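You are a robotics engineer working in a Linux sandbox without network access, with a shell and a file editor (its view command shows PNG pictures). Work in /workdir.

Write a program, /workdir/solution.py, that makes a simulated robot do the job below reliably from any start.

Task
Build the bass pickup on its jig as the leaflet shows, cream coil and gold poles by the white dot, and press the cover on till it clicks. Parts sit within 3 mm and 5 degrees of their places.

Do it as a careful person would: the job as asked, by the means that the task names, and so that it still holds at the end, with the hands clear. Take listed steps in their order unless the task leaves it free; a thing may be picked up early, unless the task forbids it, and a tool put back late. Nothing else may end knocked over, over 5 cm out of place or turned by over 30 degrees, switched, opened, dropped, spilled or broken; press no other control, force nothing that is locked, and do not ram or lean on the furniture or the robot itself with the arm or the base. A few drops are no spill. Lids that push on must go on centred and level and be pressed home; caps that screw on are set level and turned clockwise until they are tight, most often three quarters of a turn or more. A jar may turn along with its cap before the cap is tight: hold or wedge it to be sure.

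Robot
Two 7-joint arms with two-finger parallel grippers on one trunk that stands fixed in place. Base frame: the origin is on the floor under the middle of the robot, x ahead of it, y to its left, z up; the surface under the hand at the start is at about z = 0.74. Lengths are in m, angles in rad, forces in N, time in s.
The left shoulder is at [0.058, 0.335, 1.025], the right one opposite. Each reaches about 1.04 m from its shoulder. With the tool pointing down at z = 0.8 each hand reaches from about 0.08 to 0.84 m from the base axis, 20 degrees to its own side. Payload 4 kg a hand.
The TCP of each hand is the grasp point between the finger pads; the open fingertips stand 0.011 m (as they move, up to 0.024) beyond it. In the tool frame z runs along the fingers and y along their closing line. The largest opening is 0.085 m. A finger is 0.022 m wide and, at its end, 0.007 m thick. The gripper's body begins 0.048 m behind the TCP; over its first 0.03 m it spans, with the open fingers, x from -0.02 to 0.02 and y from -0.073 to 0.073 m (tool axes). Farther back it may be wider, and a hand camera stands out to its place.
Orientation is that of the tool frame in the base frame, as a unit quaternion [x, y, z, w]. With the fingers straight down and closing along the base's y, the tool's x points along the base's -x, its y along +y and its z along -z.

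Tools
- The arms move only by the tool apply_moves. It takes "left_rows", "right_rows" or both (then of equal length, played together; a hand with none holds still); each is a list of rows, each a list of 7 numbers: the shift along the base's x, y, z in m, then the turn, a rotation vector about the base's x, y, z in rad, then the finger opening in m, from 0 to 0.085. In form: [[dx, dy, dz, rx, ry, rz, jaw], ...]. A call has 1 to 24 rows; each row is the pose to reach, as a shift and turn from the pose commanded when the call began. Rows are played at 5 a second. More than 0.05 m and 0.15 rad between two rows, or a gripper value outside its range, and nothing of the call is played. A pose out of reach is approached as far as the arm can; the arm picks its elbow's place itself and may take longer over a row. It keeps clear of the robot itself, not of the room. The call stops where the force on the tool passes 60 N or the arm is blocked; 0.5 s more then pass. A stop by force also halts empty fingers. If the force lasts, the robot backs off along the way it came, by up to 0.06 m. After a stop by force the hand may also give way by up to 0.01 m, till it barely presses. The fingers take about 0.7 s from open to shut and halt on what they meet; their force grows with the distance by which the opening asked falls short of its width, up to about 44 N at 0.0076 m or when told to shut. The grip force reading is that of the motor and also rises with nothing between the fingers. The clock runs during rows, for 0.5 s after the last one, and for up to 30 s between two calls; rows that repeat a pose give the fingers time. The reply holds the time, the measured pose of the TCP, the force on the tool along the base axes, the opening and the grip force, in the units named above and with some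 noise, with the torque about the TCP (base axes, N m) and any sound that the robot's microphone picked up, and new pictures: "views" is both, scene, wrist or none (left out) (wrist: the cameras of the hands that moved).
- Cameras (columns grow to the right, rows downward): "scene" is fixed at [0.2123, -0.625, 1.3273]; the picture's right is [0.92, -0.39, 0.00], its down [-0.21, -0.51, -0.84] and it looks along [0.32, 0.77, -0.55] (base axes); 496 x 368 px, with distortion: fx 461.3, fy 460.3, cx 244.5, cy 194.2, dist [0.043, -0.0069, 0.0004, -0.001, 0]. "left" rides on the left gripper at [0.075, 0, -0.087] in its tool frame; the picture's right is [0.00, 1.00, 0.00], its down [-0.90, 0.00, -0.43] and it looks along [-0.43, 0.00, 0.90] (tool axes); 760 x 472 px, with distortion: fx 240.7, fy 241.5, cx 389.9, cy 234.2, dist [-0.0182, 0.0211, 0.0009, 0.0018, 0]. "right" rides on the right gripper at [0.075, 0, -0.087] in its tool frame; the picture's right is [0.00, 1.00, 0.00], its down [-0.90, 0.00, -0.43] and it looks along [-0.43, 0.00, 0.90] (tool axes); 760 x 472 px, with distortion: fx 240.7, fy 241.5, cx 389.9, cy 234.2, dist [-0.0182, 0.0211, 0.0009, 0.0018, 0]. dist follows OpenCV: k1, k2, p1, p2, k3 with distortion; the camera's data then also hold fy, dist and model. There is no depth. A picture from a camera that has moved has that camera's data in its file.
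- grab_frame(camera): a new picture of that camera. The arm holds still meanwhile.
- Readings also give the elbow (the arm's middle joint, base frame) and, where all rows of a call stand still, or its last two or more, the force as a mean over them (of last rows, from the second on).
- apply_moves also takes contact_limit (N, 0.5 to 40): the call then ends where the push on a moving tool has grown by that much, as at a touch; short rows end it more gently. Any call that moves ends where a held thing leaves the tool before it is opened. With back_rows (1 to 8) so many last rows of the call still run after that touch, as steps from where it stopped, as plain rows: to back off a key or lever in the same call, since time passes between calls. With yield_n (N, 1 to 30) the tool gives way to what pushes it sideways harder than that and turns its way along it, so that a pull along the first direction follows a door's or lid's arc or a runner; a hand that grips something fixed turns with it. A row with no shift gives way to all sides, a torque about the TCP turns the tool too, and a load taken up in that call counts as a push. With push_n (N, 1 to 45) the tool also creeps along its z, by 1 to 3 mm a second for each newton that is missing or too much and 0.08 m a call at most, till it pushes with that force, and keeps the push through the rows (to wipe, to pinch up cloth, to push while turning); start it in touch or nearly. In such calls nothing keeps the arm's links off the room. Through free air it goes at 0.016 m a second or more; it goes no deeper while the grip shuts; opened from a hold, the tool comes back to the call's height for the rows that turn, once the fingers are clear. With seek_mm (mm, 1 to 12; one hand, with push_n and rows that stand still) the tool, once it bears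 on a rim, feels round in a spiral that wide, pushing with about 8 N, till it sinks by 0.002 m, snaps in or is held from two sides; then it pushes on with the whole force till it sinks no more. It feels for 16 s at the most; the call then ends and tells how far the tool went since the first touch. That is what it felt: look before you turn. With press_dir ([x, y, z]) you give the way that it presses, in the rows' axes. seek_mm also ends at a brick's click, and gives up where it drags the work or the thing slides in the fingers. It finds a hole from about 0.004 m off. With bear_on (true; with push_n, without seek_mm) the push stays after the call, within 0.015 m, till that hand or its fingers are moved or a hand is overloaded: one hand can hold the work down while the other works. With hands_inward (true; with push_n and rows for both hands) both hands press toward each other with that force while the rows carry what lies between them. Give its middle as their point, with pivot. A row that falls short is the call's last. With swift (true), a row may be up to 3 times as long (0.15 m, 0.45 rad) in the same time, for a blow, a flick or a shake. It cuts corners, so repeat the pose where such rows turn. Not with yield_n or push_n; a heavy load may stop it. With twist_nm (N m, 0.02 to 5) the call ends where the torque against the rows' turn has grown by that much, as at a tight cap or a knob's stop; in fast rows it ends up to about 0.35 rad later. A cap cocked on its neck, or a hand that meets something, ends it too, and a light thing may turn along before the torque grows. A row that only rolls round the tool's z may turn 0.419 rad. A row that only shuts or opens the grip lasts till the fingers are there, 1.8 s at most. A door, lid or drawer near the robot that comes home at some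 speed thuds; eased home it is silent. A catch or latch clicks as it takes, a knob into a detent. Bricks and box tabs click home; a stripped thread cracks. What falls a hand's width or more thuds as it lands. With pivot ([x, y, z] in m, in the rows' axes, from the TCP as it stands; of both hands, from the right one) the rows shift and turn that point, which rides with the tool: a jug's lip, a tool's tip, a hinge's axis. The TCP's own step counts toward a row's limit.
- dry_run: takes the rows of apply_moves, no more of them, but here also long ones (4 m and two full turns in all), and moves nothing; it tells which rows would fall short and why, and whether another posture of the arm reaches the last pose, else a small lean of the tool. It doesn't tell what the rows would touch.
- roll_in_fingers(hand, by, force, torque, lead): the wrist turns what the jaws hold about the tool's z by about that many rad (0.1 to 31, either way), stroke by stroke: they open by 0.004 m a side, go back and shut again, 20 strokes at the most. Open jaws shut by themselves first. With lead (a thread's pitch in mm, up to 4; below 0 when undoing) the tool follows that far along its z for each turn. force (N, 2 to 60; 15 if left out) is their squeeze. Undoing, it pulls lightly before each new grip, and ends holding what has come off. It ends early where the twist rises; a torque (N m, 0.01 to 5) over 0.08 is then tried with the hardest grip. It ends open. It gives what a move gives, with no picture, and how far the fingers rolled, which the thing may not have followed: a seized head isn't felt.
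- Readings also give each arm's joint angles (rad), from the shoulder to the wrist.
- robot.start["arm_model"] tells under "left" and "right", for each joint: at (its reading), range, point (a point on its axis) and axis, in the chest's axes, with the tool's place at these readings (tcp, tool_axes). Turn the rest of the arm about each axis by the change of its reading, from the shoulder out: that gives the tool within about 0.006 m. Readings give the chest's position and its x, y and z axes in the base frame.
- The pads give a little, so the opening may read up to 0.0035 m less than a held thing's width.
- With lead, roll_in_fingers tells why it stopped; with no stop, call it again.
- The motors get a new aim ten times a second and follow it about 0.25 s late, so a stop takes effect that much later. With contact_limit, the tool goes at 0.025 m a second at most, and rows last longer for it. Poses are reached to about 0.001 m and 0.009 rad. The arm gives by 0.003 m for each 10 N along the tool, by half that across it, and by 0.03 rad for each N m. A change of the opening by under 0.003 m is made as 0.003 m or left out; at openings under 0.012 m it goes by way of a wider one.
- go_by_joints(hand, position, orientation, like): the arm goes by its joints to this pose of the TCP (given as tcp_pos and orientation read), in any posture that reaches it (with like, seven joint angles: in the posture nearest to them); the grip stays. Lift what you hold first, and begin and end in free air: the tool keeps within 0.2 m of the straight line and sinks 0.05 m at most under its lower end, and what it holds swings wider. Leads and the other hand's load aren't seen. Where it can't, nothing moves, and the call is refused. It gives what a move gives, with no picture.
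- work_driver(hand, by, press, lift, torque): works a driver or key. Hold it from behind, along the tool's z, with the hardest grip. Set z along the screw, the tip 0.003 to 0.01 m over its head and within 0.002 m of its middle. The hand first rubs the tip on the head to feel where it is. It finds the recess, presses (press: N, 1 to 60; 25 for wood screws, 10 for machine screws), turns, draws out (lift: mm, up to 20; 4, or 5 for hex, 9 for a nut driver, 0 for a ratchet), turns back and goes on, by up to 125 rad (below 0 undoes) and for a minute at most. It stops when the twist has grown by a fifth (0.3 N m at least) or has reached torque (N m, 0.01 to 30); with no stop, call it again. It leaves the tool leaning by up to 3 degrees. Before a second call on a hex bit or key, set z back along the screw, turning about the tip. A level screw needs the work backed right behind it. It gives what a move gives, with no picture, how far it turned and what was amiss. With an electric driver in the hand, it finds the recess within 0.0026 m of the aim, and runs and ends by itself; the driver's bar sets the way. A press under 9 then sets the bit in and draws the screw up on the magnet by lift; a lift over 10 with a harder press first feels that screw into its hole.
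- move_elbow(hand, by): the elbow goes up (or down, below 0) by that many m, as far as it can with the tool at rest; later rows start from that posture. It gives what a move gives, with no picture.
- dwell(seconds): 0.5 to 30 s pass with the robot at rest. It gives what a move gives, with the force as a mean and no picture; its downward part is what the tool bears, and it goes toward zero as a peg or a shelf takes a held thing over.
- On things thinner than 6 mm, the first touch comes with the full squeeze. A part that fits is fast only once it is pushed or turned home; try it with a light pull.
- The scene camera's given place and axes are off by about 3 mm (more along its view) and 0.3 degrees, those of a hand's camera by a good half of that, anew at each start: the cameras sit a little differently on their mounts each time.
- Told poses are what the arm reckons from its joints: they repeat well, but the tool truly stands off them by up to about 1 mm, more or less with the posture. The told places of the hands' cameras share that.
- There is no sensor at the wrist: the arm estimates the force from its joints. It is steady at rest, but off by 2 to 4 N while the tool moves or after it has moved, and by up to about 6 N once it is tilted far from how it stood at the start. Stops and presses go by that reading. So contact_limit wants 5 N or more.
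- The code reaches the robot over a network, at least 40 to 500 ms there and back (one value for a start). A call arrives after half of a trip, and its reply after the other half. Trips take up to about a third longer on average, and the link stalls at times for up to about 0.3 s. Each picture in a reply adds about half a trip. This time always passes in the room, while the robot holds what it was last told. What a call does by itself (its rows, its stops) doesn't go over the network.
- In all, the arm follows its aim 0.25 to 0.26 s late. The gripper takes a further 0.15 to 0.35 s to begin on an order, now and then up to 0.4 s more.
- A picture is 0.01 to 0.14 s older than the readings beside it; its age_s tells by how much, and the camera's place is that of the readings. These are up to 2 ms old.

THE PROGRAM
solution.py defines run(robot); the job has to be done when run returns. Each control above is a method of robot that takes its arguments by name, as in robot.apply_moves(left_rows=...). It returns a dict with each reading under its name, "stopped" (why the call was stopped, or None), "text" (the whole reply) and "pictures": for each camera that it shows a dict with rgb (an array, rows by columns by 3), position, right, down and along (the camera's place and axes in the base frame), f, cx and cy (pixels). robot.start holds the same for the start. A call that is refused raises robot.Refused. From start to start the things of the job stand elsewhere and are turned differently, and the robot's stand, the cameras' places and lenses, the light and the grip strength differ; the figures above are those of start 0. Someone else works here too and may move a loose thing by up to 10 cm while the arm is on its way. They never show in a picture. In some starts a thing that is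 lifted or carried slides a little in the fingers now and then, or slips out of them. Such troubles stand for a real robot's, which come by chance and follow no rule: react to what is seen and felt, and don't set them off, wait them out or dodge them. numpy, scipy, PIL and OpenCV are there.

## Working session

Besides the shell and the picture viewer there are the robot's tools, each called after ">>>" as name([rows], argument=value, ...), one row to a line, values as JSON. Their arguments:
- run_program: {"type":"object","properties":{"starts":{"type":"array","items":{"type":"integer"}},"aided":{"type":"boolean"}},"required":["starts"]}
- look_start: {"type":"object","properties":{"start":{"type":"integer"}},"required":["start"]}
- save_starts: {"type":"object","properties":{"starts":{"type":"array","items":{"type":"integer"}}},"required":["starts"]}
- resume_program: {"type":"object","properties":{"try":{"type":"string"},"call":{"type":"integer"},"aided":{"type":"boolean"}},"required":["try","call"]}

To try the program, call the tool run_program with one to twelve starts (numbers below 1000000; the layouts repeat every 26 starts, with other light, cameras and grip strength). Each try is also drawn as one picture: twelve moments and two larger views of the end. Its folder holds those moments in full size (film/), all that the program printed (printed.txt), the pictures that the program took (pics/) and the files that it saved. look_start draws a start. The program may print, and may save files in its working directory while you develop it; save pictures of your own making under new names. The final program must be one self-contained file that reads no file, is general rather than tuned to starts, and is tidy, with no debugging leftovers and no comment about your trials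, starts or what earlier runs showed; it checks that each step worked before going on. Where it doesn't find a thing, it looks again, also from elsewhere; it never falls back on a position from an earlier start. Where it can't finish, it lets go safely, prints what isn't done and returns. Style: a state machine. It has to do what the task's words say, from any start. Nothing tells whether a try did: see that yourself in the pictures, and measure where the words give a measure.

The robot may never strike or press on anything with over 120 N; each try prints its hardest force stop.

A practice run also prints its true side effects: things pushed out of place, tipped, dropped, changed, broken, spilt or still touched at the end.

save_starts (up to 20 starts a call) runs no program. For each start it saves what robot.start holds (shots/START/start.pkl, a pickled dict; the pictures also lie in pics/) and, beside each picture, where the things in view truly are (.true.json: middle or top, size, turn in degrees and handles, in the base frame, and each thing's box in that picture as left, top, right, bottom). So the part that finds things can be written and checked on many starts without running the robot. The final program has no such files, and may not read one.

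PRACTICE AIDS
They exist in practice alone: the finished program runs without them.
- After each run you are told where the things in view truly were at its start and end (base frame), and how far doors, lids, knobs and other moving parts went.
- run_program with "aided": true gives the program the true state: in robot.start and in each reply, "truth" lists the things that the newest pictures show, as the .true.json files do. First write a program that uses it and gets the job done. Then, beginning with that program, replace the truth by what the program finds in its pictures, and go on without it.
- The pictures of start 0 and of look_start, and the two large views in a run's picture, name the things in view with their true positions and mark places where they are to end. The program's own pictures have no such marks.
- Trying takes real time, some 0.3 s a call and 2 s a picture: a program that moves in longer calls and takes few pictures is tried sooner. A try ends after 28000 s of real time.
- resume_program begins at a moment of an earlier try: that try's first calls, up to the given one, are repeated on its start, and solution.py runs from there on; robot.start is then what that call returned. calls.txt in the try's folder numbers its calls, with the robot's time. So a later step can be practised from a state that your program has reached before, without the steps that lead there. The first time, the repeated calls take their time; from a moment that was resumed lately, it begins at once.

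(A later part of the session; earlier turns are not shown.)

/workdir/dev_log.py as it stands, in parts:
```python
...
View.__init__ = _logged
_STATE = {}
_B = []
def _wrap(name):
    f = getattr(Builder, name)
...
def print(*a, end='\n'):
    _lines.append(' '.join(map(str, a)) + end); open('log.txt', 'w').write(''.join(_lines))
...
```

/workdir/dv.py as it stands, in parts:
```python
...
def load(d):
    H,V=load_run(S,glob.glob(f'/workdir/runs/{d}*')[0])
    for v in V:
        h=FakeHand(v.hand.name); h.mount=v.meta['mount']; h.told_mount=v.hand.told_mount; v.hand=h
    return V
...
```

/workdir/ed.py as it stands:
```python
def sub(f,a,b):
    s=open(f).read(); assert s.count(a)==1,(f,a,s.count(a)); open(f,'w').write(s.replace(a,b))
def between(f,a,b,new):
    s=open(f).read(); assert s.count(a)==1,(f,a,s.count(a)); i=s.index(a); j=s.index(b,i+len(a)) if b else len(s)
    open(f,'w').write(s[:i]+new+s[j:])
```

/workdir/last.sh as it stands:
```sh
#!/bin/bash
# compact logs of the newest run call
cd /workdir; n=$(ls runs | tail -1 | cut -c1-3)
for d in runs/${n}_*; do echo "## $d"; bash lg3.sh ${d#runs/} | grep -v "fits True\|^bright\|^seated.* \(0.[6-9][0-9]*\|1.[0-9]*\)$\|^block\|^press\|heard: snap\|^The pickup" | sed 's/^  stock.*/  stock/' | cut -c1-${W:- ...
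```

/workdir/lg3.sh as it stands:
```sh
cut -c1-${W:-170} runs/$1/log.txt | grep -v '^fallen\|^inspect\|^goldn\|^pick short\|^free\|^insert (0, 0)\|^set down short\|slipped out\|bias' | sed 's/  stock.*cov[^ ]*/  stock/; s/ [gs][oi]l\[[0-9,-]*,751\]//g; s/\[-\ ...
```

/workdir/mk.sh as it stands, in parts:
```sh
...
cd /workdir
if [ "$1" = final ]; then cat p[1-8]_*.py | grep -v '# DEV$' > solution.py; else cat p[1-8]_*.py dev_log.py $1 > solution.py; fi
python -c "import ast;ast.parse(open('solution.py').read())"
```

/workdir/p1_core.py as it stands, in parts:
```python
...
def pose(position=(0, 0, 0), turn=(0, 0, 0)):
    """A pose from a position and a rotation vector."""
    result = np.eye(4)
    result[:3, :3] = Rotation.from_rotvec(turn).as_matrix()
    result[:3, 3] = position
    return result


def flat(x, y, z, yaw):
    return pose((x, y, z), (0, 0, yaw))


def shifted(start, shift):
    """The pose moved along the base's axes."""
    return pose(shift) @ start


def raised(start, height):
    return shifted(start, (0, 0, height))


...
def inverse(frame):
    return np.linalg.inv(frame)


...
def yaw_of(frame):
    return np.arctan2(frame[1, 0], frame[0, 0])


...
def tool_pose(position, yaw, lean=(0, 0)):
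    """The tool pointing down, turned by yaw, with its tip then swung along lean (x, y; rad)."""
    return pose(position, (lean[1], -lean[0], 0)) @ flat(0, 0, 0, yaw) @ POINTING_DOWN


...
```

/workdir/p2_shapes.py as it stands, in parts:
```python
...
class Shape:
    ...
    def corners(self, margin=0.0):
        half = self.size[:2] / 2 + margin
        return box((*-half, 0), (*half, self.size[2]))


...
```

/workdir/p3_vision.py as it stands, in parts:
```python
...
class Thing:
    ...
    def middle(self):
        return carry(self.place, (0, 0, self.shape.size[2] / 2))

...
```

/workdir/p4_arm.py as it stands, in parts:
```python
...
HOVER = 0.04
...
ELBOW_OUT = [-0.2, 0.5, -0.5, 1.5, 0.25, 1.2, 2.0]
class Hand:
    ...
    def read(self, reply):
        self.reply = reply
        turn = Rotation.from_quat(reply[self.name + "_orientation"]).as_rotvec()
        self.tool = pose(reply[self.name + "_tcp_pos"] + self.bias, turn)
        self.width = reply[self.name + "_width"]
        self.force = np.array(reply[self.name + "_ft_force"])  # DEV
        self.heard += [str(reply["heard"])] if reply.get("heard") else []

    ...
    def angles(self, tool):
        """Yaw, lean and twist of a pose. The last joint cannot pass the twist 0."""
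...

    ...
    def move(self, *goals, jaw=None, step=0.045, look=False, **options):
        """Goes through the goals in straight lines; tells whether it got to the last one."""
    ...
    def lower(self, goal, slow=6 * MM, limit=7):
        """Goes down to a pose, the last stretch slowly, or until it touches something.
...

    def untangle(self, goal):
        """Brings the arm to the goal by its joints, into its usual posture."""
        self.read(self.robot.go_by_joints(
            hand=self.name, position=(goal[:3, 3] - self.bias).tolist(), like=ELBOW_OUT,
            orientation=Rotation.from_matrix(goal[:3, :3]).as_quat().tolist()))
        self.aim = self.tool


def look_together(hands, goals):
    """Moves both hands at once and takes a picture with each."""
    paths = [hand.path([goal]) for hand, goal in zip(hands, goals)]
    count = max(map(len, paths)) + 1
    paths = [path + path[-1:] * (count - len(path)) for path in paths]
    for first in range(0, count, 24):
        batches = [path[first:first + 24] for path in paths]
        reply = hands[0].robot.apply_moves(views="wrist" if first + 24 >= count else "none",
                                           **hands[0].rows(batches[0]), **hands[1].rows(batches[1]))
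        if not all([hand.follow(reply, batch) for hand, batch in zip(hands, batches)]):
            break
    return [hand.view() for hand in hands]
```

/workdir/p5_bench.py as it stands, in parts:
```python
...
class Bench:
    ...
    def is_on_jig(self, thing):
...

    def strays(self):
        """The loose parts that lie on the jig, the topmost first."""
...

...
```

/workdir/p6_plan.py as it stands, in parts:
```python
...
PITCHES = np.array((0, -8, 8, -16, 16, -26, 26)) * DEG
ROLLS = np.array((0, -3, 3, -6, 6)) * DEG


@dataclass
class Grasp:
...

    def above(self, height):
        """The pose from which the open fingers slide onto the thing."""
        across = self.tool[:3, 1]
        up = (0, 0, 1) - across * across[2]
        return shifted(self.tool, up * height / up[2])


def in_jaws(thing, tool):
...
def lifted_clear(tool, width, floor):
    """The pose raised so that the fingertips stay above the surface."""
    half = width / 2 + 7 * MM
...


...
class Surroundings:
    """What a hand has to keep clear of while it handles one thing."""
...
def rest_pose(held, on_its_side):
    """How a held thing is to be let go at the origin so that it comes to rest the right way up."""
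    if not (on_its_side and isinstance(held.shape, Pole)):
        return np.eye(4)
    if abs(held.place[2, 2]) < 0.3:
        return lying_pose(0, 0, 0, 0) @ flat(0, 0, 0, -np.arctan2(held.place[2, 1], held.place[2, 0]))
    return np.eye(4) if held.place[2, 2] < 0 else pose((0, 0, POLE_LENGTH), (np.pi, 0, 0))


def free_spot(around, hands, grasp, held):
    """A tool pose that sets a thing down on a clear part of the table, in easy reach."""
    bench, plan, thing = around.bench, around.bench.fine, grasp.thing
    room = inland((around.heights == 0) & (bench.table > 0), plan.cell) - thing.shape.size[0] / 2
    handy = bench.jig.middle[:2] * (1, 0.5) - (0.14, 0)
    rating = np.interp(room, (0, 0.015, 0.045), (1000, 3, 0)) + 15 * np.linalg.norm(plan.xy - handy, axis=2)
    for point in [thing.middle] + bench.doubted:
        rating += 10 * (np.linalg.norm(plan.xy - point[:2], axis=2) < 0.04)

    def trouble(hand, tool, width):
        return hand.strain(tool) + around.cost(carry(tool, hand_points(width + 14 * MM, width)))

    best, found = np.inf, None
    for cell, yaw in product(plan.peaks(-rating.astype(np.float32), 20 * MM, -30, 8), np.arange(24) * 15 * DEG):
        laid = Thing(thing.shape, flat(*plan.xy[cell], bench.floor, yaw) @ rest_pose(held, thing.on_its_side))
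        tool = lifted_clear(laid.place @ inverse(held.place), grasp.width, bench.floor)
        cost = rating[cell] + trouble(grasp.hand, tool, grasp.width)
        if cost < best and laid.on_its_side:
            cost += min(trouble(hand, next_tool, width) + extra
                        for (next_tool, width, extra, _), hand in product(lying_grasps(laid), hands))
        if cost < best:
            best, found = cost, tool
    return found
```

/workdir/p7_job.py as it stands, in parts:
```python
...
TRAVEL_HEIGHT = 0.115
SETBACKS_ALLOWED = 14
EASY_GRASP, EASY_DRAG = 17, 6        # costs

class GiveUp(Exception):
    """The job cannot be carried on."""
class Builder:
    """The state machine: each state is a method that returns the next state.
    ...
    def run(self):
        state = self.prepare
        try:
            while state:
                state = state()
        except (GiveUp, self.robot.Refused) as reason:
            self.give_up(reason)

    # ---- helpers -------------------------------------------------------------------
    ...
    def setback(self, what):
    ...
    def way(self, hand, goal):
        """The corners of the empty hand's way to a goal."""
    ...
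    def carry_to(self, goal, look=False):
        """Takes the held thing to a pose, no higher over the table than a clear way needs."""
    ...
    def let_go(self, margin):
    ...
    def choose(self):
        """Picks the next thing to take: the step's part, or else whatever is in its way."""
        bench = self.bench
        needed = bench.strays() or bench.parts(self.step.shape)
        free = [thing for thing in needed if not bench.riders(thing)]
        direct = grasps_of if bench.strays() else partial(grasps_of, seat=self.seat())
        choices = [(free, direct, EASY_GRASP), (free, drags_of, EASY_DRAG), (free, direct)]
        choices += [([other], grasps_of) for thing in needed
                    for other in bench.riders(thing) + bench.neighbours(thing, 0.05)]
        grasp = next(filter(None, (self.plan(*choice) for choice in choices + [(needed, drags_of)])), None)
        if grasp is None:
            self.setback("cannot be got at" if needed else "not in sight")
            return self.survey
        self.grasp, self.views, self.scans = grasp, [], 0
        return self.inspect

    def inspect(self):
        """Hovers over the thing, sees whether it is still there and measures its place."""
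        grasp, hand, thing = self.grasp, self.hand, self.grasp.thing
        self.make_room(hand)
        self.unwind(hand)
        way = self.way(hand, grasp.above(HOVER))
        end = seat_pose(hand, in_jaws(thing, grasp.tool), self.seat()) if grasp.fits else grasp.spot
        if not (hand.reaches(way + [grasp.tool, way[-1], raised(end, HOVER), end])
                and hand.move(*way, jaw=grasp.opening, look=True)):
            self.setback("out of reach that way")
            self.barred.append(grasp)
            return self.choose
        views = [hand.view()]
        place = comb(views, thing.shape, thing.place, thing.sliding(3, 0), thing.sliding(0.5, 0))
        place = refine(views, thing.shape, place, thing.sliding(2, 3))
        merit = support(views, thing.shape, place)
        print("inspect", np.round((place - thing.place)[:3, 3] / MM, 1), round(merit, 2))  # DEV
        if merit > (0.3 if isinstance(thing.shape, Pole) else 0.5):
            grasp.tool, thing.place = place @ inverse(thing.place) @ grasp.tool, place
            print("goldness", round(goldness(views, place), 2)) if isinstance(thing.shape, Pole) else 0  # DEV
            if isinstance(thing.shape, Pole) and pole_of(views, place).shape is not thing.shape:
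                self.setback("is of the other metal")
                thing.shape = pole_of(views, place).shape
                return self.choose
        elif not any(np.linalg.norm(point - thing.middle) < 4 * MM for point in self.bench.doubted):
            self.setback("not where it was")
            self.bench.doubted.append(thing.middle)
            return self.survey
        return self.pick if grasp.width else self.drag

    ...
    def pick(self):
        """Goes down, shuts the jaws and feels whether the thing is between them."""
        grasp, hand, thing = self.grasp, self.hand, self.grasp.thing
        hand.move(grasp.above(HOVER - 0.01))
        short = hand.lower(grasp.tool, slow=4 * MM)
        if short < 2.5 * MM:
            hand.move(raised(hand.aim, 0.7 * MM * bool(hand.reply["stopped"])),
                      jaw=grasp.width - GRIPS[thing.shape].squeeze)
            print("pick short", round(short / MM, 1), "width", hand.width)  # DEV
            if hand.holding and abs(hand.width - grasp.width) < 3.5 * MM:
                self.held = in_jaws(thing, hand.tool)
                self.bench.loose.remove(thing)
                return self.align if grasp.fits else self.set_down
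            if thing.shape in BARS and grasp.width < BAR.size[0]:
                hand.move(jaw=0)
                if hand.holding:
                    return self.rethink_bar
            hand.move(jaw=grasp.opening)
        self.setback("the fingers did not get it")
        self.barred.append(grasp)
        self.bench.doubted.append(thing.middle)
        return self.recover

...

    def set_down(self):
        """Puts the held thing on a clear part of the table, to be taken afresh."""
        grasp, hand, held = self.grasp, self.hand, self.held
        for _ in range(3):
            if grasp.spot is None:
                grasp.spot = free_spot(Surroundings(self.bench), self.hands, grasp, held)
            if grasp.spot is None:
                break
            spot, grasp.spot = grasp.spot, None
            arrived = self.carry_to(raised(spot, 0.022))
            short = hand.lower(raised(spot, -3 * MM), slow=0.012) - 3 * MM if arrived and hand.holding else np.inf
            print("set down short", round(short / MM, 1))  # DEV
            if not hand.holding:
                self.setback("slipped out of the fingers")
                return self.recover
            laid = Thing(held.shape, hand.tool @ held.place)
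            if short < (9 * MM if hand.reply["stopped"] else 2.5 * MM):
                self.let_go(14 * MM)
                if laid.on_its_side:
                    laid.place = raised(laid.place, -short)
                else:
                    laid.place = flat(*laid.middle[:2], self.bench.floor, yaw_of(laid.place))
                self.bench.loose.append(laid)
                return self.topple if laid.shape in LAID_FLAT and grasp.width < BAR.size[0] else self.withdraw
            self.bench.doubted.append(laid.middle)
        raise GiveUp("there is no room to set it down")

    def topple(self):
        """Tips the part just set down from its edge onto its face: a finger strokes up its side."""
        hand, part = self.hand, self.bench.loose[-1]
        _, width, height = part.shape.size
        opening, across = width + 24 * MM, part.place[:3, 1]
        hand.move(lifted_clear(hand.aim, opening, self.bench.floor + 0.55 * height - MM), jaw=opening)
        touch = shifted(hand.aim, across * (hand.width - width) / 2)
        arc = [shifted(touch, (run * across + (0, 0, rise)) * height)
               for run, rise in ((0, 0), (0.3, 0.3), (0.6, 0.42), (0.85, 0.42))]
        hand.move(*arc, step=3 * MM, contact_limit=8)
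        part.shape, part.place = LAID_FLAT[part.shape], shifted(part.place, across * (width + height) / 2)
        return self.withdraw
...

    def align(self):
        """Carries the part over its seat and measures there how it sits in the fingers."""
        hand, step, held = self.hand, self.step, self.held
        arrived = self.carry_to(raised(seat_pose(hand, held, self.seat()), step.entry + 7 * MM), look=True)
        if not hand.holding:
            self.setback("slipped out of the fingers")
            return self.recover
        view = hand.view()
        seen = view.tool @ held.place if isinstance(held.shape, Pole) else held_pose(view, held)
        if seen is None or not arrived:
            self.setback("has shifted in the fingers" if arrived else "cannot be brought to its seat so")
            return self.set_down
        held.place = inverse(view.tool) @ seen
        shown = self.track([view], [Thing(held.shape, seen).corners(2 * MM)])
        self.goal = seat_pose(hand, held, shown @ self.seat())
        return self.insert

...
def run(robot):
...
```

>>> resume_program(try="027_start1014", call=283)

```text
start 1014: the program ran to its end; ended at 781 s after 2 calls; force stops 0; side effects: none; picture: runs/028_start1014/film.png
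truly, at the start (base frame, m): brass base plate middle [0.43, 0.239, 0.749], turned 160.0 degrees; ferrite bar middle [0.404, 0.07, 0.743], turned 92.0 degrees; cream coil middle [0.607, 0.268, 0.746], turned 177.0 degrees; black coil middle [0.713, 0.117, 0.746], turned 52.0 degrees; gold pole piece middle [0.686, -0.168, 0.751], turned -69.0 degrees; gold pole piece middle [0.398, -0.053, 0.751], turned 13.0 degrees; gold pole piece middle [0.526, 0.172, 0.751], turned -147.0 degrees; gold pole piece middle [0.492, 0.006, 0.751], turned -131.0 degrees; silver pole piece middle [0.645, 0.078, 0.751], turned -160.0 degrees; silver pole piece middle [0.52, -0.202, 0.751], turned -104.0 degrees; silver pole piece middle [0.47, -0.202, 0.751], turned 155.0 degrees; silver pole piece middle [0.464, 0.068, 0.751], turned 156.0 degrees; pickup cover middle [0.71, -0.058, 0.751], turned 178.0 degrees; pole holder middle [0.573, -0.13, 0.747], turned 0.0 degrees
truly, at the end (base frame, m): brass base plate middle [0.587, 0.035, 0.769], turned 90.0 degrees; ferrite bar middle [0.587, 0.035, 0.765], turned 90.0 degrees; cream coil middle [0.576, 0.035, 0.774], turned 90.0 degrees; black coil middle [0.599, 0.035, 0.774], turned 90.0 degrees; gold pole piece middle [0.576, 0.044, 0.773], turned -38.0 degrees; gold pole piece middle [0.576, 0.006, 0.773], turned 0.0 degrees; gold pole piece middle [0.576, 0.025, 0.773], turned -168.0 degrees; gold pole piece middle [0.576, 0.063, 0.773], turned 108.0 degrees; silver pole piece middle [0.643, 0.114, 0.745], turned 1.0 degrees; silver pole piece middle [0.52, -0.202, 0.751], turned -104.0 degrees; silver pole piece middle [0.47, -0.202, 0.751], turned 155.0 degrees; silver pole piece middle [0.464, 0.068, 0.751], turned 156.0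 degrees; pickup cover middle [0.71, -0.058, 0.751], turned 178.0 degrees; switch tip middle [0.521, -0.5, 0.806], turned -90.0 degrees; knurled nut middle [0.521, -0.5, 0.791], turned -90.0 degrees; black knob middle [0.528, -0.549, 0.805], turned -90.0 degrees
dict_keys(['stopped', 'text', 'time', 'left_tcp_pos', 'left_orientation', 'left_ft_force', 'left_ft_torque', 'left_width', 'left_gripper_force', 'left_joint angles', 'left_elbow', 'right_tcp_pos', 'right_orientation', 'right_ft_force', 'right_ft_torque', 'right_width', 'right_gripper_force', 'right_joint angles', 'right_elbow', "left joints allow a turn about the tool's z of", 'chest position', 'chest axes', 'pictures', 'arm_model'])
[0.077, 0.143, 0.52, 2.023, 3.058, -0.993, -0.733] [0.3598, -0.4496, 0.96]
0 it found no way there; nothing moved
0.3 [-0.707, 0.159, -0.367, 2.002, 0.094, 0.686, 2.213] [0.4461, -0.4828, 0.9741]
```

```bash
cd /workdir; python - <<'E'
from ed import *
f='p4_arm.py'
between(f,'    def untangle(self, goal):','def look_together','''    def untangle(self, goal):
        """Brings the arm to the goal by its joints, into its usual posture.

        A wrist that is wound the other way only comes round with the tool leaning outward."""
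        wrist = self.wrist(goal)
        for lean in (0, 0.3, 0.6, 0.9):
            leaned = tool_pose((0, 0, 0), self.angles(goal)[0], lean * wrist[:2] / np.linalg.norm(wrist[:2]))
            leaned = shifted(leaned, wrist - self.wrist(leaned))
            try:
                self.read(self.robot.go_by_joints(
                    hand=self.name, position=(leaned[:3, 3] - self.bias).tolist(), like=ELBOW_OUT,
                    orientation=Rotation.from_matrix(leaned[:3, :3]).as_quat().tolist()))
            except self.robot.Refused:
                continue
            self.aim = self.tool
            return self.move(goal) if lean else True
        return False


''')
f='p6_plan.py'
sub(f,'''    def above(self, height):
        """The pose from which the open fingers slide onto the thing."""
        across = self.tool[:3, 1]
        up = (0, 0, 1) - across * across[2]
        return shifted(self.tool, up * height / up[2])

''','''
def drawn_back(tool, height):
    """The pose to which the open fingers slide up off what lies between them."""
    across = tool[:3, 1]
    up = (0, 0, 1) - across * across[2]
    return shifted(tool, up * height / up[2])

''')
sub(f,'''    if not (on_its_side and isinstance(held.shape, Pole)):
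        return np.eye(4)
''','''    if held.shape in LAID_FLAT:
        tipped = pose(turn=(TIPPED, 0, 0))
        return raised(tipped, -Thing(held.shape, tipped).corners()[:, 2].min())
    if not (on_its_side and isinstance(held.shape, Pole)):
        return np.eye(4)
''')
sub(f,'''ROLLS = np.array((0, -3, 3, -6, 6)) * DEG
''','''ROLLS = np.array((0, -3, 3, -6, 6)) * DEG
TIPPED = 43 * DEG       # a block let go at this slant falls from its edge onto its face
''')
sub(f,'''        tool = lifted_clear(laid.place @ inverse(held.place), grasp.width, bench.floor)
''','''        tool = laid.place @ inverse(held.place)
        for width in (grasp.width, grasp.width + 14 * MM):
            tool = lifted_clear(tool, width, bench.floor)
''')
f='p7_job.py'
sub(f,"self.way(hand, grasp.above(HOVER))","self.way(hand, drawn_back(grasp.tool, HOVER))")
sub(f,"hand.move(grasp.above(HOVER - 0.01))","hand.move(drawn_back(grasp.tool, HOVER - 0.01))")
between(f,'    def set_down(self):','    def align(self):','''    def set_down(self):
        """Puts the held thing on a clear part of the table, to be taken afresh."""
        grasp, hand, held = self.grasp, self.hand, self.held
        sink = 0 if held.shape in LAID_FLAT else 3 * MM
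        for _ in range(3):
            if grasp.spot is None:
                grasp.spot = free_spot(Surroundings(self.bench), self.hands, grasp, held)
            if grasp.spot is None:
                break
            spot, grasp.spot = grasp.spot, None
            arrived = self.carry_to(raised(spot, 0.022))
            short = hand.lower(raised(spot, -sink), slow=0.012) - sink if arrived and hand.holding else np.inf
            print("set down short", round(short / MM, 1))  # DEV
            if not hand.holding:
                self.setback("slipped out of the fingers")
                return self.recover
            laid = Thing(held.shape, hand.tool @ held.place)
            if short < (9 * MM if hand.reply["stopped"] else 2.5 * MM):
                if laid.on_its_side:
                    laid.place = raised(laid.place, -short)
                else:
                    laid.place = flat(*laid.middle[:2], self.bench.floor, yaw_of(laid.place))
                self.bench.loose += [laid] * (held.shape not in LAID_FLAT)
                return self.withdraw
            self.bench.doubted.append(laid.middle)
        raise GiveUp("there is no room to set it down")

    def withdraw(self):
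        """Lets go. Once the jig is cleared of what fell on it, its last part is checked again."""
        bench = self.bench
        self.let_go(14 * MM)
        self.hand.move(drawn_back(self.hand.aim, HOVER), step=0.015)
        if bench.built and bench.is_on_jig(self.grasp.thing) and not bench.strays():
            bench.built.pop()
            return self.check
        return self.choose

''')
sub(f,'''            self.setback("cannot be got at" if needed else "not in sight")
''','''            if self.scans:
                self.setback("cannot be got at" if needed else "not in sight")
''')
sub('dev_log.py'," topple'"," withdraw'")
E
sed -n '/^class Grasp/,/^def in_jaws/p' p6_plan.py; ./mk.sh inj_edge.py; python t24.py 027_start1016 82;  python t24.py 026_start1016 43
```

```text
class Grasp:
    """A way to take a thing, and where to set it down if it cannot go straight to the jig.

    With a width of 0, the shut fingers press on the thing and slide it to that spot."""
    hand: Hand
    thing: Thing
    tool: np.ndarray
    width: float
    opening: float
    fits: bool
    cost: float
    spot: np.ndarray = None


def drawn_back(tool, height):
    """The pose to which the open fingers slide up off what lies between them."""
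    across = tool[:3, 1]
    up = (0, 0, 1) - across * across[2]
    return shifted(tool, up * height / up[2])


def in_jaws(thing, tool):
inspect 0.4
cream coil on its edge [494. -20. 751.] left w 0.013000000000000001 0.027000000000000003 tool [494. -20. 772.] 79 [-0.  0.] False 9.2 [454.  13. 773.]
inspect 0.8
ferrite bar on its edge [518. -15. 746.] right w 0.064 0.078 tool [518. -15. 760.] -1 [0. 0.] False 11.0 [444. -21. 762.]
```

>>> run_program(starts=[1040,1016,1042], aided=true)

```text
start 1040: the program ran to its end; ended at 713 s after 313 calls; force stops 0; side effects: none; picture: runs/029_start1040/film.png
truly, at the start (base frame, m): brass base plate middle [0.43, 0.239, 0.749], turned 160.0 degrees; ferrite bar middle [0.404, 0.07, 0.743], turned 92.0 degrees; cream coil middle [0.607, 0.268, 0.746], turned 177.0 degrees; black coil middle [0.713, 0.117, 0.746], turned 52.0 degrees; gold pole piece middle [0.686, -0.168, 0.751], turned -69.0 degrees; gold pole piece middle [0.398, -0.053, 0.751], turned 13.0 degrees; gold pole piece middle [0.526, 0.172, 0.751], turned -147.0 degrees; gold pole piece middle [0.492, 0.006, 0.751], turned -131.0 degrees; silver pole piece middle [0.645, 0.078, 0.751], turned -160.0 degrees; silver pole piece middle [0.52, -0.202, 0.751], turned -104.0 degrees; silver pole piece middle [0.47, -0.202, 0.751], turned 155.0 degrees; silver pole piece middle [0.464, 0.068, 0.751], turned 156.0 degrees; pickup cover middle [0.71, -0.058, 0.751], turned 178.0 degrees; pole holder middle [0.573, -0.13, 0.747], turned 0.0 degrees; switch tip middle [0.521, -0.5, 0.806], turned -90.0 degrees
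truly, at the end (base frame, m): brass base plate middle [0.588, 0.035, 0.769], turned 90.0 degrees; cream coil middle [0.577, 0.035, 0.774], turned 90.0 degrees; black coil middle [0.6, 0.035, 0.774], turned 90.0 degrees; gold pole piece middle [0.577, 0.045, 0.773], turned -39.0 degrees; gold pole piece middle [0.577, 0.007, 0.773], turned -6.0 degrees; gold pole piece middle [0.577, 0.026, 0.773], turned -169.0 degrees; gold pole piece middle [0.577, 0.063, 0.773], turned 46.0 degrees; silver pole piece middle [0.6, 0.063, 0.773], turned 98.0 degrees; silver pole piece middle [0.6, 0.045, 0.773], turned -88.0 degrees; silver pole piece middle [0.6, 0.007, 0.773], turned 160.0 degrees; silver pole piece middle [0.6, 0.026, 0.773], turned 170.0 degrees; pickup cover middle [0.588, 0.035, 0.773], turned -90.0 degrees; switch tip middle [0.521, -0.5, 0.806], turned -90.0 degrees; knurled nut middle [0.521, -0.5, 0.791], turned -90.0 degrees; new panel middle [0.529, -0.555, 0.784], turned -82.0 degrees; black knob middle [0.537, -0.608, 0.805], turned -90.0 degrees
The pickup is built and its cover has clicked home. | MB 522 | setbacks: 6

start 1016: the program ran to its end; ended at 760 s after 331 calls; force stops 0; side effects: none; picture: runs/029_start1016/film.png
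truly, at the start (base frame, m): brass base plate middle [0.431, -0.004, 0.749], turned -111.0 degrees; ferrite bar middle [0.691, 0.12, 0.743], turned -171.0 degrees; cream coil middle [0.475, 0.253, 0.746], turned 105.0 degrees; black coil middle [0.58, 0.206, 0.746], turned 46.0 degrees; gold pole piece middle [0.342, -0.216, 0.751], turned -17.0 degrees; gold pole piece middle [0.744, 0.079, 0.751], turned 14.0 degrees; gold pole piece middle [0.75, 0.115, 0.751], turned 45.0 degrees; gold pole piece middle [0.506, 0.081, 0.751], turned 54.0 degrees; silver pole piece middle [0.455, 0.166, 0.751], turned 97.0 degrees; silver pole piece middle [0.596, 0.108, 0.751], turned -35.0 degrees; silver pole piece middle [0.562, 0.139, 0.751], turned -156.0 degrees; silver pole piece middle [0.727, -0.183, 0.751], turned -2.0 degrees; pickup cover middle [0.713, -0.044, 0.751], turned -137.0 degrees; pole holder middle [0.573, -0.18, 0.747], turned 0.0 degrees; switch tip middle [0.521, -0.55, 0.806], turned -90.0 degrees; knurled nut middle [0.521, -0.55, 0.791], turned -90.0 degrees
truly, at the end (base frame, m): brass base plate middle [0.588, -0.015, 0.769], turned -90.0 degrees; cream coil middle [0.577, -0.015, 0.774], turned 91.0 degrees; black coil middle [0.599, -0.015, 0.774], turned 90.0 degrees; gold pole piece middle [0.577, -0.043, 0.773], turned -6.0 degrees; gold pole piece middle [0.576, 0.013, 0.773], turned -33.0 degrees; gold pole piece middle [0.577, -0.006, 0.773], turned 15.0 degrees; gold pole piece middle [0.577, -0.024, 0.773], turned 40.0 degrees; silver pole piece middle [0.599, -0.043, 0.773], turned 67.0 degrees; silver pole piece middle [0.6, -0.005, 0.773], turned -41.0 degrees; silver pole piece middle [0.599, -0.024, 0.773], turned -157.0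 degrees; pickup cover middle [0.588, -0.015, 0.773], turned -90.0 degrees; knurled nut middle [0.521, -0.55, 0.791], turned -90.0 degrees; black knob middle [0.528, -0.599, 0.805], turned -90.0 degrees; knurled nut middle [0.528, -0.599, 0.791], turned -90.0 degrees; new panel middle [0.529, -0.605, 0.784], turned -82.0 degrees; black knob middle [0.537, -0.658, 0.805], turned -90.0 degrees
The pickup is built and its cover has clicked home. | MB 522 | setbacks: 7

start 1042: the program did not end by itself; ended at 28617 s after 9615 calls; force stops 0; side effects: none; picture: runs/029_start1042/film.png
truly, at the start (base frame, m): brass base plate middle [0.431, -0.004, 0.749], turned -111.0 degrees; ferrite bar middle [0.691, 0.12, 0.743], turned -171.0 degrees; cream coil middle [0.475, 0.253, 0.746], turned 105.0 degrees; black coil middle [0.58, 0.206, 0.746], turned 46.0 degrees; gold pole piece middle [0.342, -0.216, 0.751], turned -17.0 degrees; gold pole piece middle [0.744, 0.079, 0.751], turned 14.0 degrees; gold pole piece middle [0.75, 0.115, 0.751], turned 45.0 degrees; gold pole piece middle [0.506, 0.081, 0.751], turned 54.0 degrees; silver pole piece middle [0.455, 0.166, 0.751], turned 97.0 degrees; silver pole piece middle [0.596, 0.108, 0.751], turned -35.0 degrees; silver pole piece middle [0.562, 0.139, 0.751], turned -156.0 degrees; silver pole piece middle [0.727, -0.183, 0.751], turned -2.0 degrees; pickup cover middle [0.713, -0.044, 0.751], turned -137.0 degrees; pole holder middle [0.573, -0.18, 0.747], turned 0.0 degrees
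truly, at the end (base frame, m): brass base plate middle [0.589, -0.015, 0.769], turned -90.0 degrees; ferrite bar middle [0.589, -0.015, 0.765], turned 90.0 degrees; cream coil middle [0.448, -0.007, 0.751], turned 17.0 degrees; black coil middle [0.58, 0.206, 0.746], turned 46.0 degrees; gold pole piece middle [0.342, -0.216, 0.751], turned -17.0 degrees; gold pole piece middle [0.744, 0.079, 0.751], turned 14.0 degrees; gold pole piece middle [0.75, 0.115, 0.751], turned 45.0 degrees; gold pole piece middle [0.506, 0.081, 0.751], turned 54.0 degrees; silver pole piece middle [0.455, 0.166, 0.751], turned 97.0 degrees; silver pole piece middle [0.596, 0.108, 0.751], turned -35.0 degrees; silver pole piece middle [0.562, 0.139, 0.751], turned -156.0 degrees; silver pole piece middle [0.727, -0.183, 0.751], turned -2.0 degrees; pickup cover middle [0.713, -0.044, 0.751], turned -137.0 degrees; pole holder middle [0.573, -0.18, 0.747], turned 0.0 degrees; guitar body middle [0.622, -0.519, 0.774], turned -90.0 degrees; new panel middle [0.529, -0.605, 0.784], turned -82.0 degrees
```

```bash
cd /workdir; ./last.sh
```

```text
## runs/029_start1016
  stock
inject drop at (1, -75, 0, 55, 10)
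seated [-0.3  1.1  0.4] [-0.3  2.8 -0.2] 0.0
ferrite bar: is not on its seat
  stock
== [1] v43 t=157.1 ferrite bar on its edge [520. -15. 746.] right twist 37 lean  open 78 fits False cost 11.4 [445. -18. 762.]
  stock
ferrite bar: does not go in
   ! pick left False ['stopped in row 6 (left hand): the held thing left the tool; the commanded pose is now the measured one']
inject drop at (2, -90, 0, 55, 10)
seated [ 1.2  0.2 20.8] [ 0.7  1.6 -0.1] 0.0
cream coil: is not on its seat
  stock
inject drop at (3, 11.3, -5, 0, 20)
seated [1.4 0.5 1. ] [-0.8  1.2  0.5] 0.32
black coil: is not on its seat
  stock
== [3] v104 t=408.7 black coil [600. -22. 775.] right twist 107 lean [-23.  27.] open 36 fits False cost 19.5 [437. -49. 771.]
== [7] v123 t=561.4 gold pole [744.  79. 751.] left twist 170 lean [ 7. -4.] open 24 fits False cost 10.7 [448.  -5. 773.]
insert (0, 1) 11.9 [-0.4 -0.4]
   ! press right False []
   ! press right False ['stopped in row 1 (right hand): the held thing left the tool; the commanded pose is now the measured one']
## runs/029_start1040
  stock
inject drop at (1, 0, 0, 55, 26)
seated [0.1 1.3 0.7] [0.1 3.  0.1] 0.31
ferrite bar: is not on its seat
  stock
== [1] v43 t=146.9 ferrite bar [580.  34. 768.] left twist 103 lean [-13.   0.] open 26 fits False cost 12.6 [388.  28. 766.]
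inject drop at (2, -14.5, 2, 0, 11)
seated [-0.8  0.9 20.6] [1.3 0.7 0. ] 0.0
cream coil: is not on its seat
  stock
inject drop at (3, 14, 2.8, 0, 11)
seated [ 0.7 -1.5 20.7] [-0.9 -3.6 -0.7] 0.0
black coil: is not on its seat
  stock
== [7] v108 t=466.1 gold pole [472.  -2. 745.] right twist 69 lean [34. -7.] open 24 fits False cost 9.2 [430.  -5. 764.]
  stock
   ! press right False []
   ! press right False ['stopped in row 1 (right hand): the held thing left the tool; the commanded pose is now the measured one']
## runs/029_start1042
  stock
inject drop at (1, -75, 0, 55, 10)
seated [-0.2  0.9  0. ] [-0.1  1.3 -0.6] 0.0
ferrite bar: is not on its seat
  stock
inject drop at (2, -90, 0, 55, 10)
   ! pick left False ['left hand out of reach, approached as far as the arm can: row 10 (row 10: joint 7 at its end (1 is at the shoulder); short by 0
   ! align left False ['left hand out of reach, approached as far as the arm can: row 2 (row 2: joint 7 at its end (1 is at the shoulder); short by 0.
   ! recover left False ['left hand out of reach, approached as far as the arm can: row 1 (row 1: joint 7 at its end (1 is at the shoulder); short by 
   ! recover left False ['left hand out of reach, approached as far as the arm can: row 1 (row 1: joint 6, 7 at its end (1 is at the shoulder); short 
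  stock
== [2] v63 t=233.9 cream coil on its edge [494. -15. 751.] right twist 128 lean [ 0. -0.] open 27 fits False cost 9.2 [454. -29. 773.]
  stock
== [2] v76 t=282.4 cream coil on its edge [449.  -7. 751.] left twist 56 lean  open 27 fits False cost 9.3 [446. -25. 773.]
  stock
== [2] v89 t=331.8 cream coil on its edge [439. -47. 751.] right twist 53 lean  open 27 fits False cost 9.3 [454. -29. 773.]
  stock
== [2] v102 t=382.5 cream coil on its edge [448.  -5. 751.] left twist 56 lean [ 0. -0.] open 27 fits False cost 9.3 [447. -24. 773.]
  stock
== [2] v115 t=431.8 cream coil on its edge [441. -45. 751.] right twist 51 lean  open 27 fits False cost 9.3 [456. -27. 773.]
  stock
== [2] v128 t=483.4 cream coil on its edge [452.  -3. 751.] left twist 55 lean  open 27 fits False cost 9.4 [435. -15. 773.]
  stock
== [2] v141 t=532.2 cream coil on its edge [429. -38. 752.] right twist 54 lean  open 27 fits False cost 9.3 [456. -25. 773.]
  stock
== [2] v154 t=581.4 cream coil on its edge [450.  -4. 752.] left twist 55 lean  open 27 fits False cost 9.3 [443. -21. 773.]
  stock
== [2] v167 t=630.8 cream coil on its edge [443. -47. 752.] right twist 37 lean  open 27 fits False cost 9.4 [429. -18. 773.]
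cream coil: not where it was
  stock
== [2] v180 t=657.4 cream coil on its edge [385.  -7. 751.] right twist 46 lean  open 27 fits False cost 9.3 [429. -18. 773.]
  stock
== [2] v193 t=711.6 cream coil on its edge [450.  -7. 751.] right twist 100 lean  open 27 fits False cost 9.2 [417. -35. 773.]
  stock
== [2] v206 t=759.1 cream coil on its edge [411. -11. 752.] left twist 59 lean [ 0. -0.] open 27 fits False cost 9.3 [456.  19. 773.]
  stock
== [2] v219 t=807.7 cream coil on its edge [451.   0. 751.] right twist 55 lean  open 27 fits False cost 9.3 [420. -37. 773.]
  stock
== [2] v232 t=858.2 cream coil on its edge [415. -14. 751.] left twist 60 lean  open 27 fits False cost 9.3 [457.  25. 773.]
  stock
```

```bash
cd /workdir
du -sh runs/029_start1042 runs; df -h /workdir | tail -1
python - <<'E'
from ed import *
f='p7_job.py'
sub(f,'''            while state:
                state = state()
''','''            while state:
                if max(hand.reply["time"] for hand in self.hands) > TIME_ALLOWED:
                    raise GiveUp("it takes too long")
                state = state()
''')
sub(f,"SETBACKS_ALLOWED = 14\n","SETBACKS_ALLOWED, TIME_ALLOWED = 14, 2400\n")
sub('dev_log.py',"_STATE = {}\n","_STATE = {}\nTIME_ALLOWED = 1500\n")
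import pickle,os,glob
d='runs/029_start1042'
for n,k in (('views',120),('moves',400)):
    L=pickle.load(open(f'{d}/{n}.pkl','rb')); pickle.dump(L[:k],open(f'{d}/{n}.pkl','wb'))
print(sorted(os.listdir(d+'/pics'))[:5],len(os.listdir(d+'/pics')))
E
cat dev_load.py; grep bias runs/029_start1042/log.txt; grep -n "on its edge" runs/029_start1016/log.txt runs/029_start1040/log.txt | head; bash lg3.sh 029_start1016 | sed -n 10,30p | cut -c1-170
```

```text
3.3G	runs/029_start1042
3.3G	runs
/dev/vda        252G  8.1G   74G  10% /
['000_left.json', '000_left.png', '000_right.json', '000_right.png', '000_scene.json'] 13188
import pickle,json,glob,cv2,numpy as np,os
class FakeHand:
    def __init__(s,name): s.name=name; s.side=1 if name=='left' else -1; s.mount=None
def load_run(S,d,mount=False):
    meta=pickle.load(open(d+'/views.pkl','rb'))
    J=[(f,json.load(open(f))) for f in sorted(glob.glob(d+'/pics/*.json'),key=lambda f:int(os.path.basename(f).split('_')[0])) if 'true' not in f and 'scene' not in f]
    H={n:FakeHand(n) for n in('left','right')}; V=[]; used=set()
    for m in meta:
        f,j=next((f,j) for f,j in J if f not in used and m['hand'] in os.path.basename(f) and np.allclose(j['position'],m['position'],atol=1e-6)); used.add(f)
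        j=dict(j); j['rgb']=cv2.imread(f[:-5]+'.png')[...,::-1]
        h=H[m['hand']]; h.tool=m['tool']; h.width=m['width']
        if h.mount is None: h.mount=h.told_mount=S.inverse(h.tool)@S.camera_pose(j)
        if mount: h.mount=m['mount']
        v=S.View(j,h); v.meta=m; v.tag=m['tag']; v.file=f[:-5]+'.png'; V.append(v)
    return H,V
def layout(n):
    import re
    out=[];on=False
    for l in open('/workdir/lst.txt'):
        if l.startswith('=='): on=int(l.split()[1])==n%26; continue
        if on:
            m=re.match(r'\s*(.*?) (\[.*?\]) (\[.*?\]) (\S+) (\S+)',l); out.append((m[1],np.array(eval(m[2])),float(m[4]),float(m[5])))
    return out
left bias [ 0.3 -0.3  0.2] 0.740499999999978
right bias [-0.3  0.3 -0.2] 0.740499999999978
runs/029_start1016/log.txt:18:block ferrite bar on its edge [520. -15. 746.] 0.9 0.0
runs/029_start1016/log.txt:20:== [1] v43 t=157.1 ferrite bar on its edge [520. -15. 746.] right twist 37 lean [-0.  0.] open 78 fits False cost 11.4 [445. -18. 762.]
  stock cre[476,253,747] bla[580,206,747] fer[520,-15,746] sil[596,1
== [1] v43 t=157.1 ferrite bar on its edge [520. -15. 746.] right twist 37 lean  open 78 fits False cost 11.4 [445. -18. 762.]
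block ferrite bar [446. -17. 743.] 0.96 0.0
  stock cre[476,253,747] bla[581,206,747] fer[446,-17,743] sil[455,1
== [1] v56 t=210.2 ferrite bar [446. -17. 743.] right twist 57 lean [ 0. -0.] open 26 fits True cost 0.6 
ferrite bar: does not go in
== [1] v58 t=247.2 ferrite bar [445.  23. 743.] right twist 118 lean [ 0. -0.] open 26 fits True cost 0.4 
seated [ 0.4 -0.5  0.3] [0.8 0.3 0.3] 1.03
== [2] v62 t=267.5 cream coil [476. 253. 747.] left twist 116 lean  open 36 fits True cost 0.3 
   ! pick left False ['stopped in row 6 (left hand): the held thing left the tool; the commanded pose is now the measured one']
inject drop at (2, -90, 0, 55, 10)
seated [ 1.2  0.2 20.8] [ 0.7  1.6 -0.1] 0.0
cream coil: is not on its seat
  stock cre[497,173,747] bla[580,206,747] sil[562,1
== [2] v81 t=321.9 cream coil [497. 173. 747.] left twist 117 lean  open 36 fits True cost 1.3 
seated [ 0.1 -0.  -0.1] [-0.2 -0.2  0. ] 0.98
== [3] v85 t=359.3 black coil [580. 206. 747.] left twist 59 lean  open 36 fits True cost 0.7 
inject drop at (3, 11.3, -5, 0, 20)
seated [1.4 0.5 1. ] [-0.8  1.2  0.5] 0.32
black coil: is not on its seat
  stock bla[600,-22,775]/25 sil[56
```

```bash
cd /workdir && ls && cat mk.sh && wc -l p*.py && df -h . | tail -1
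```

```text
bak
base.py
calib.pkl
cam.py
crop.py
dev_collect.py
dev_load.py
dev_log.py
dv.py
e1.py
e2.py
ed.py
fit0.py
inj_at.py
inj_drop.py
inj_edge.py
inj_off.py
last.sh
lg.py
lg2.py
lg3.sh
lst.py
lst.txt
mk.sh
p1_core.py
p2_shapes.py
p3_vision.py
p4_arm.py
p5_bench.py
p6_plan.py
p7_job.py
pics
runs
shots
solution.py
start0
t1.py
t10.py
t11.py
t12.py
t13.py
t14.py
t15.py
t16.py
t17.py
t18.py
t19.py
t2.py
t20.py
t21.py
t22.py
t23.py
t24.py
t25.py
t26.py
t27.py
t28.py
t29.py
t3.py
t30.py
t31.py
t32.py
t4.py
t5.py
t6.py
t7.py
t8.py
t9.py
v
x005.npy
#!/bin/bash
cd /workdir
if [ "$1" = final ]; then cat p[1-8]_*.py | grep -v '# DEV$' > solution.py; else cat p[1-8]_*.py dev_log.py $1 > solution.py; fi
python -c "import ast;ast.parse(open('solution.py').read())"
   83 p1_core.py
  198 p2_shapes.py
  558 p3_vision.py
  191 p4_arm.py
  148 p5_bench.py
  247 p6_plan.py
  508 p7_job.py
 1933 total
/dev/vda        252G  8.1G   74G  10% /
```

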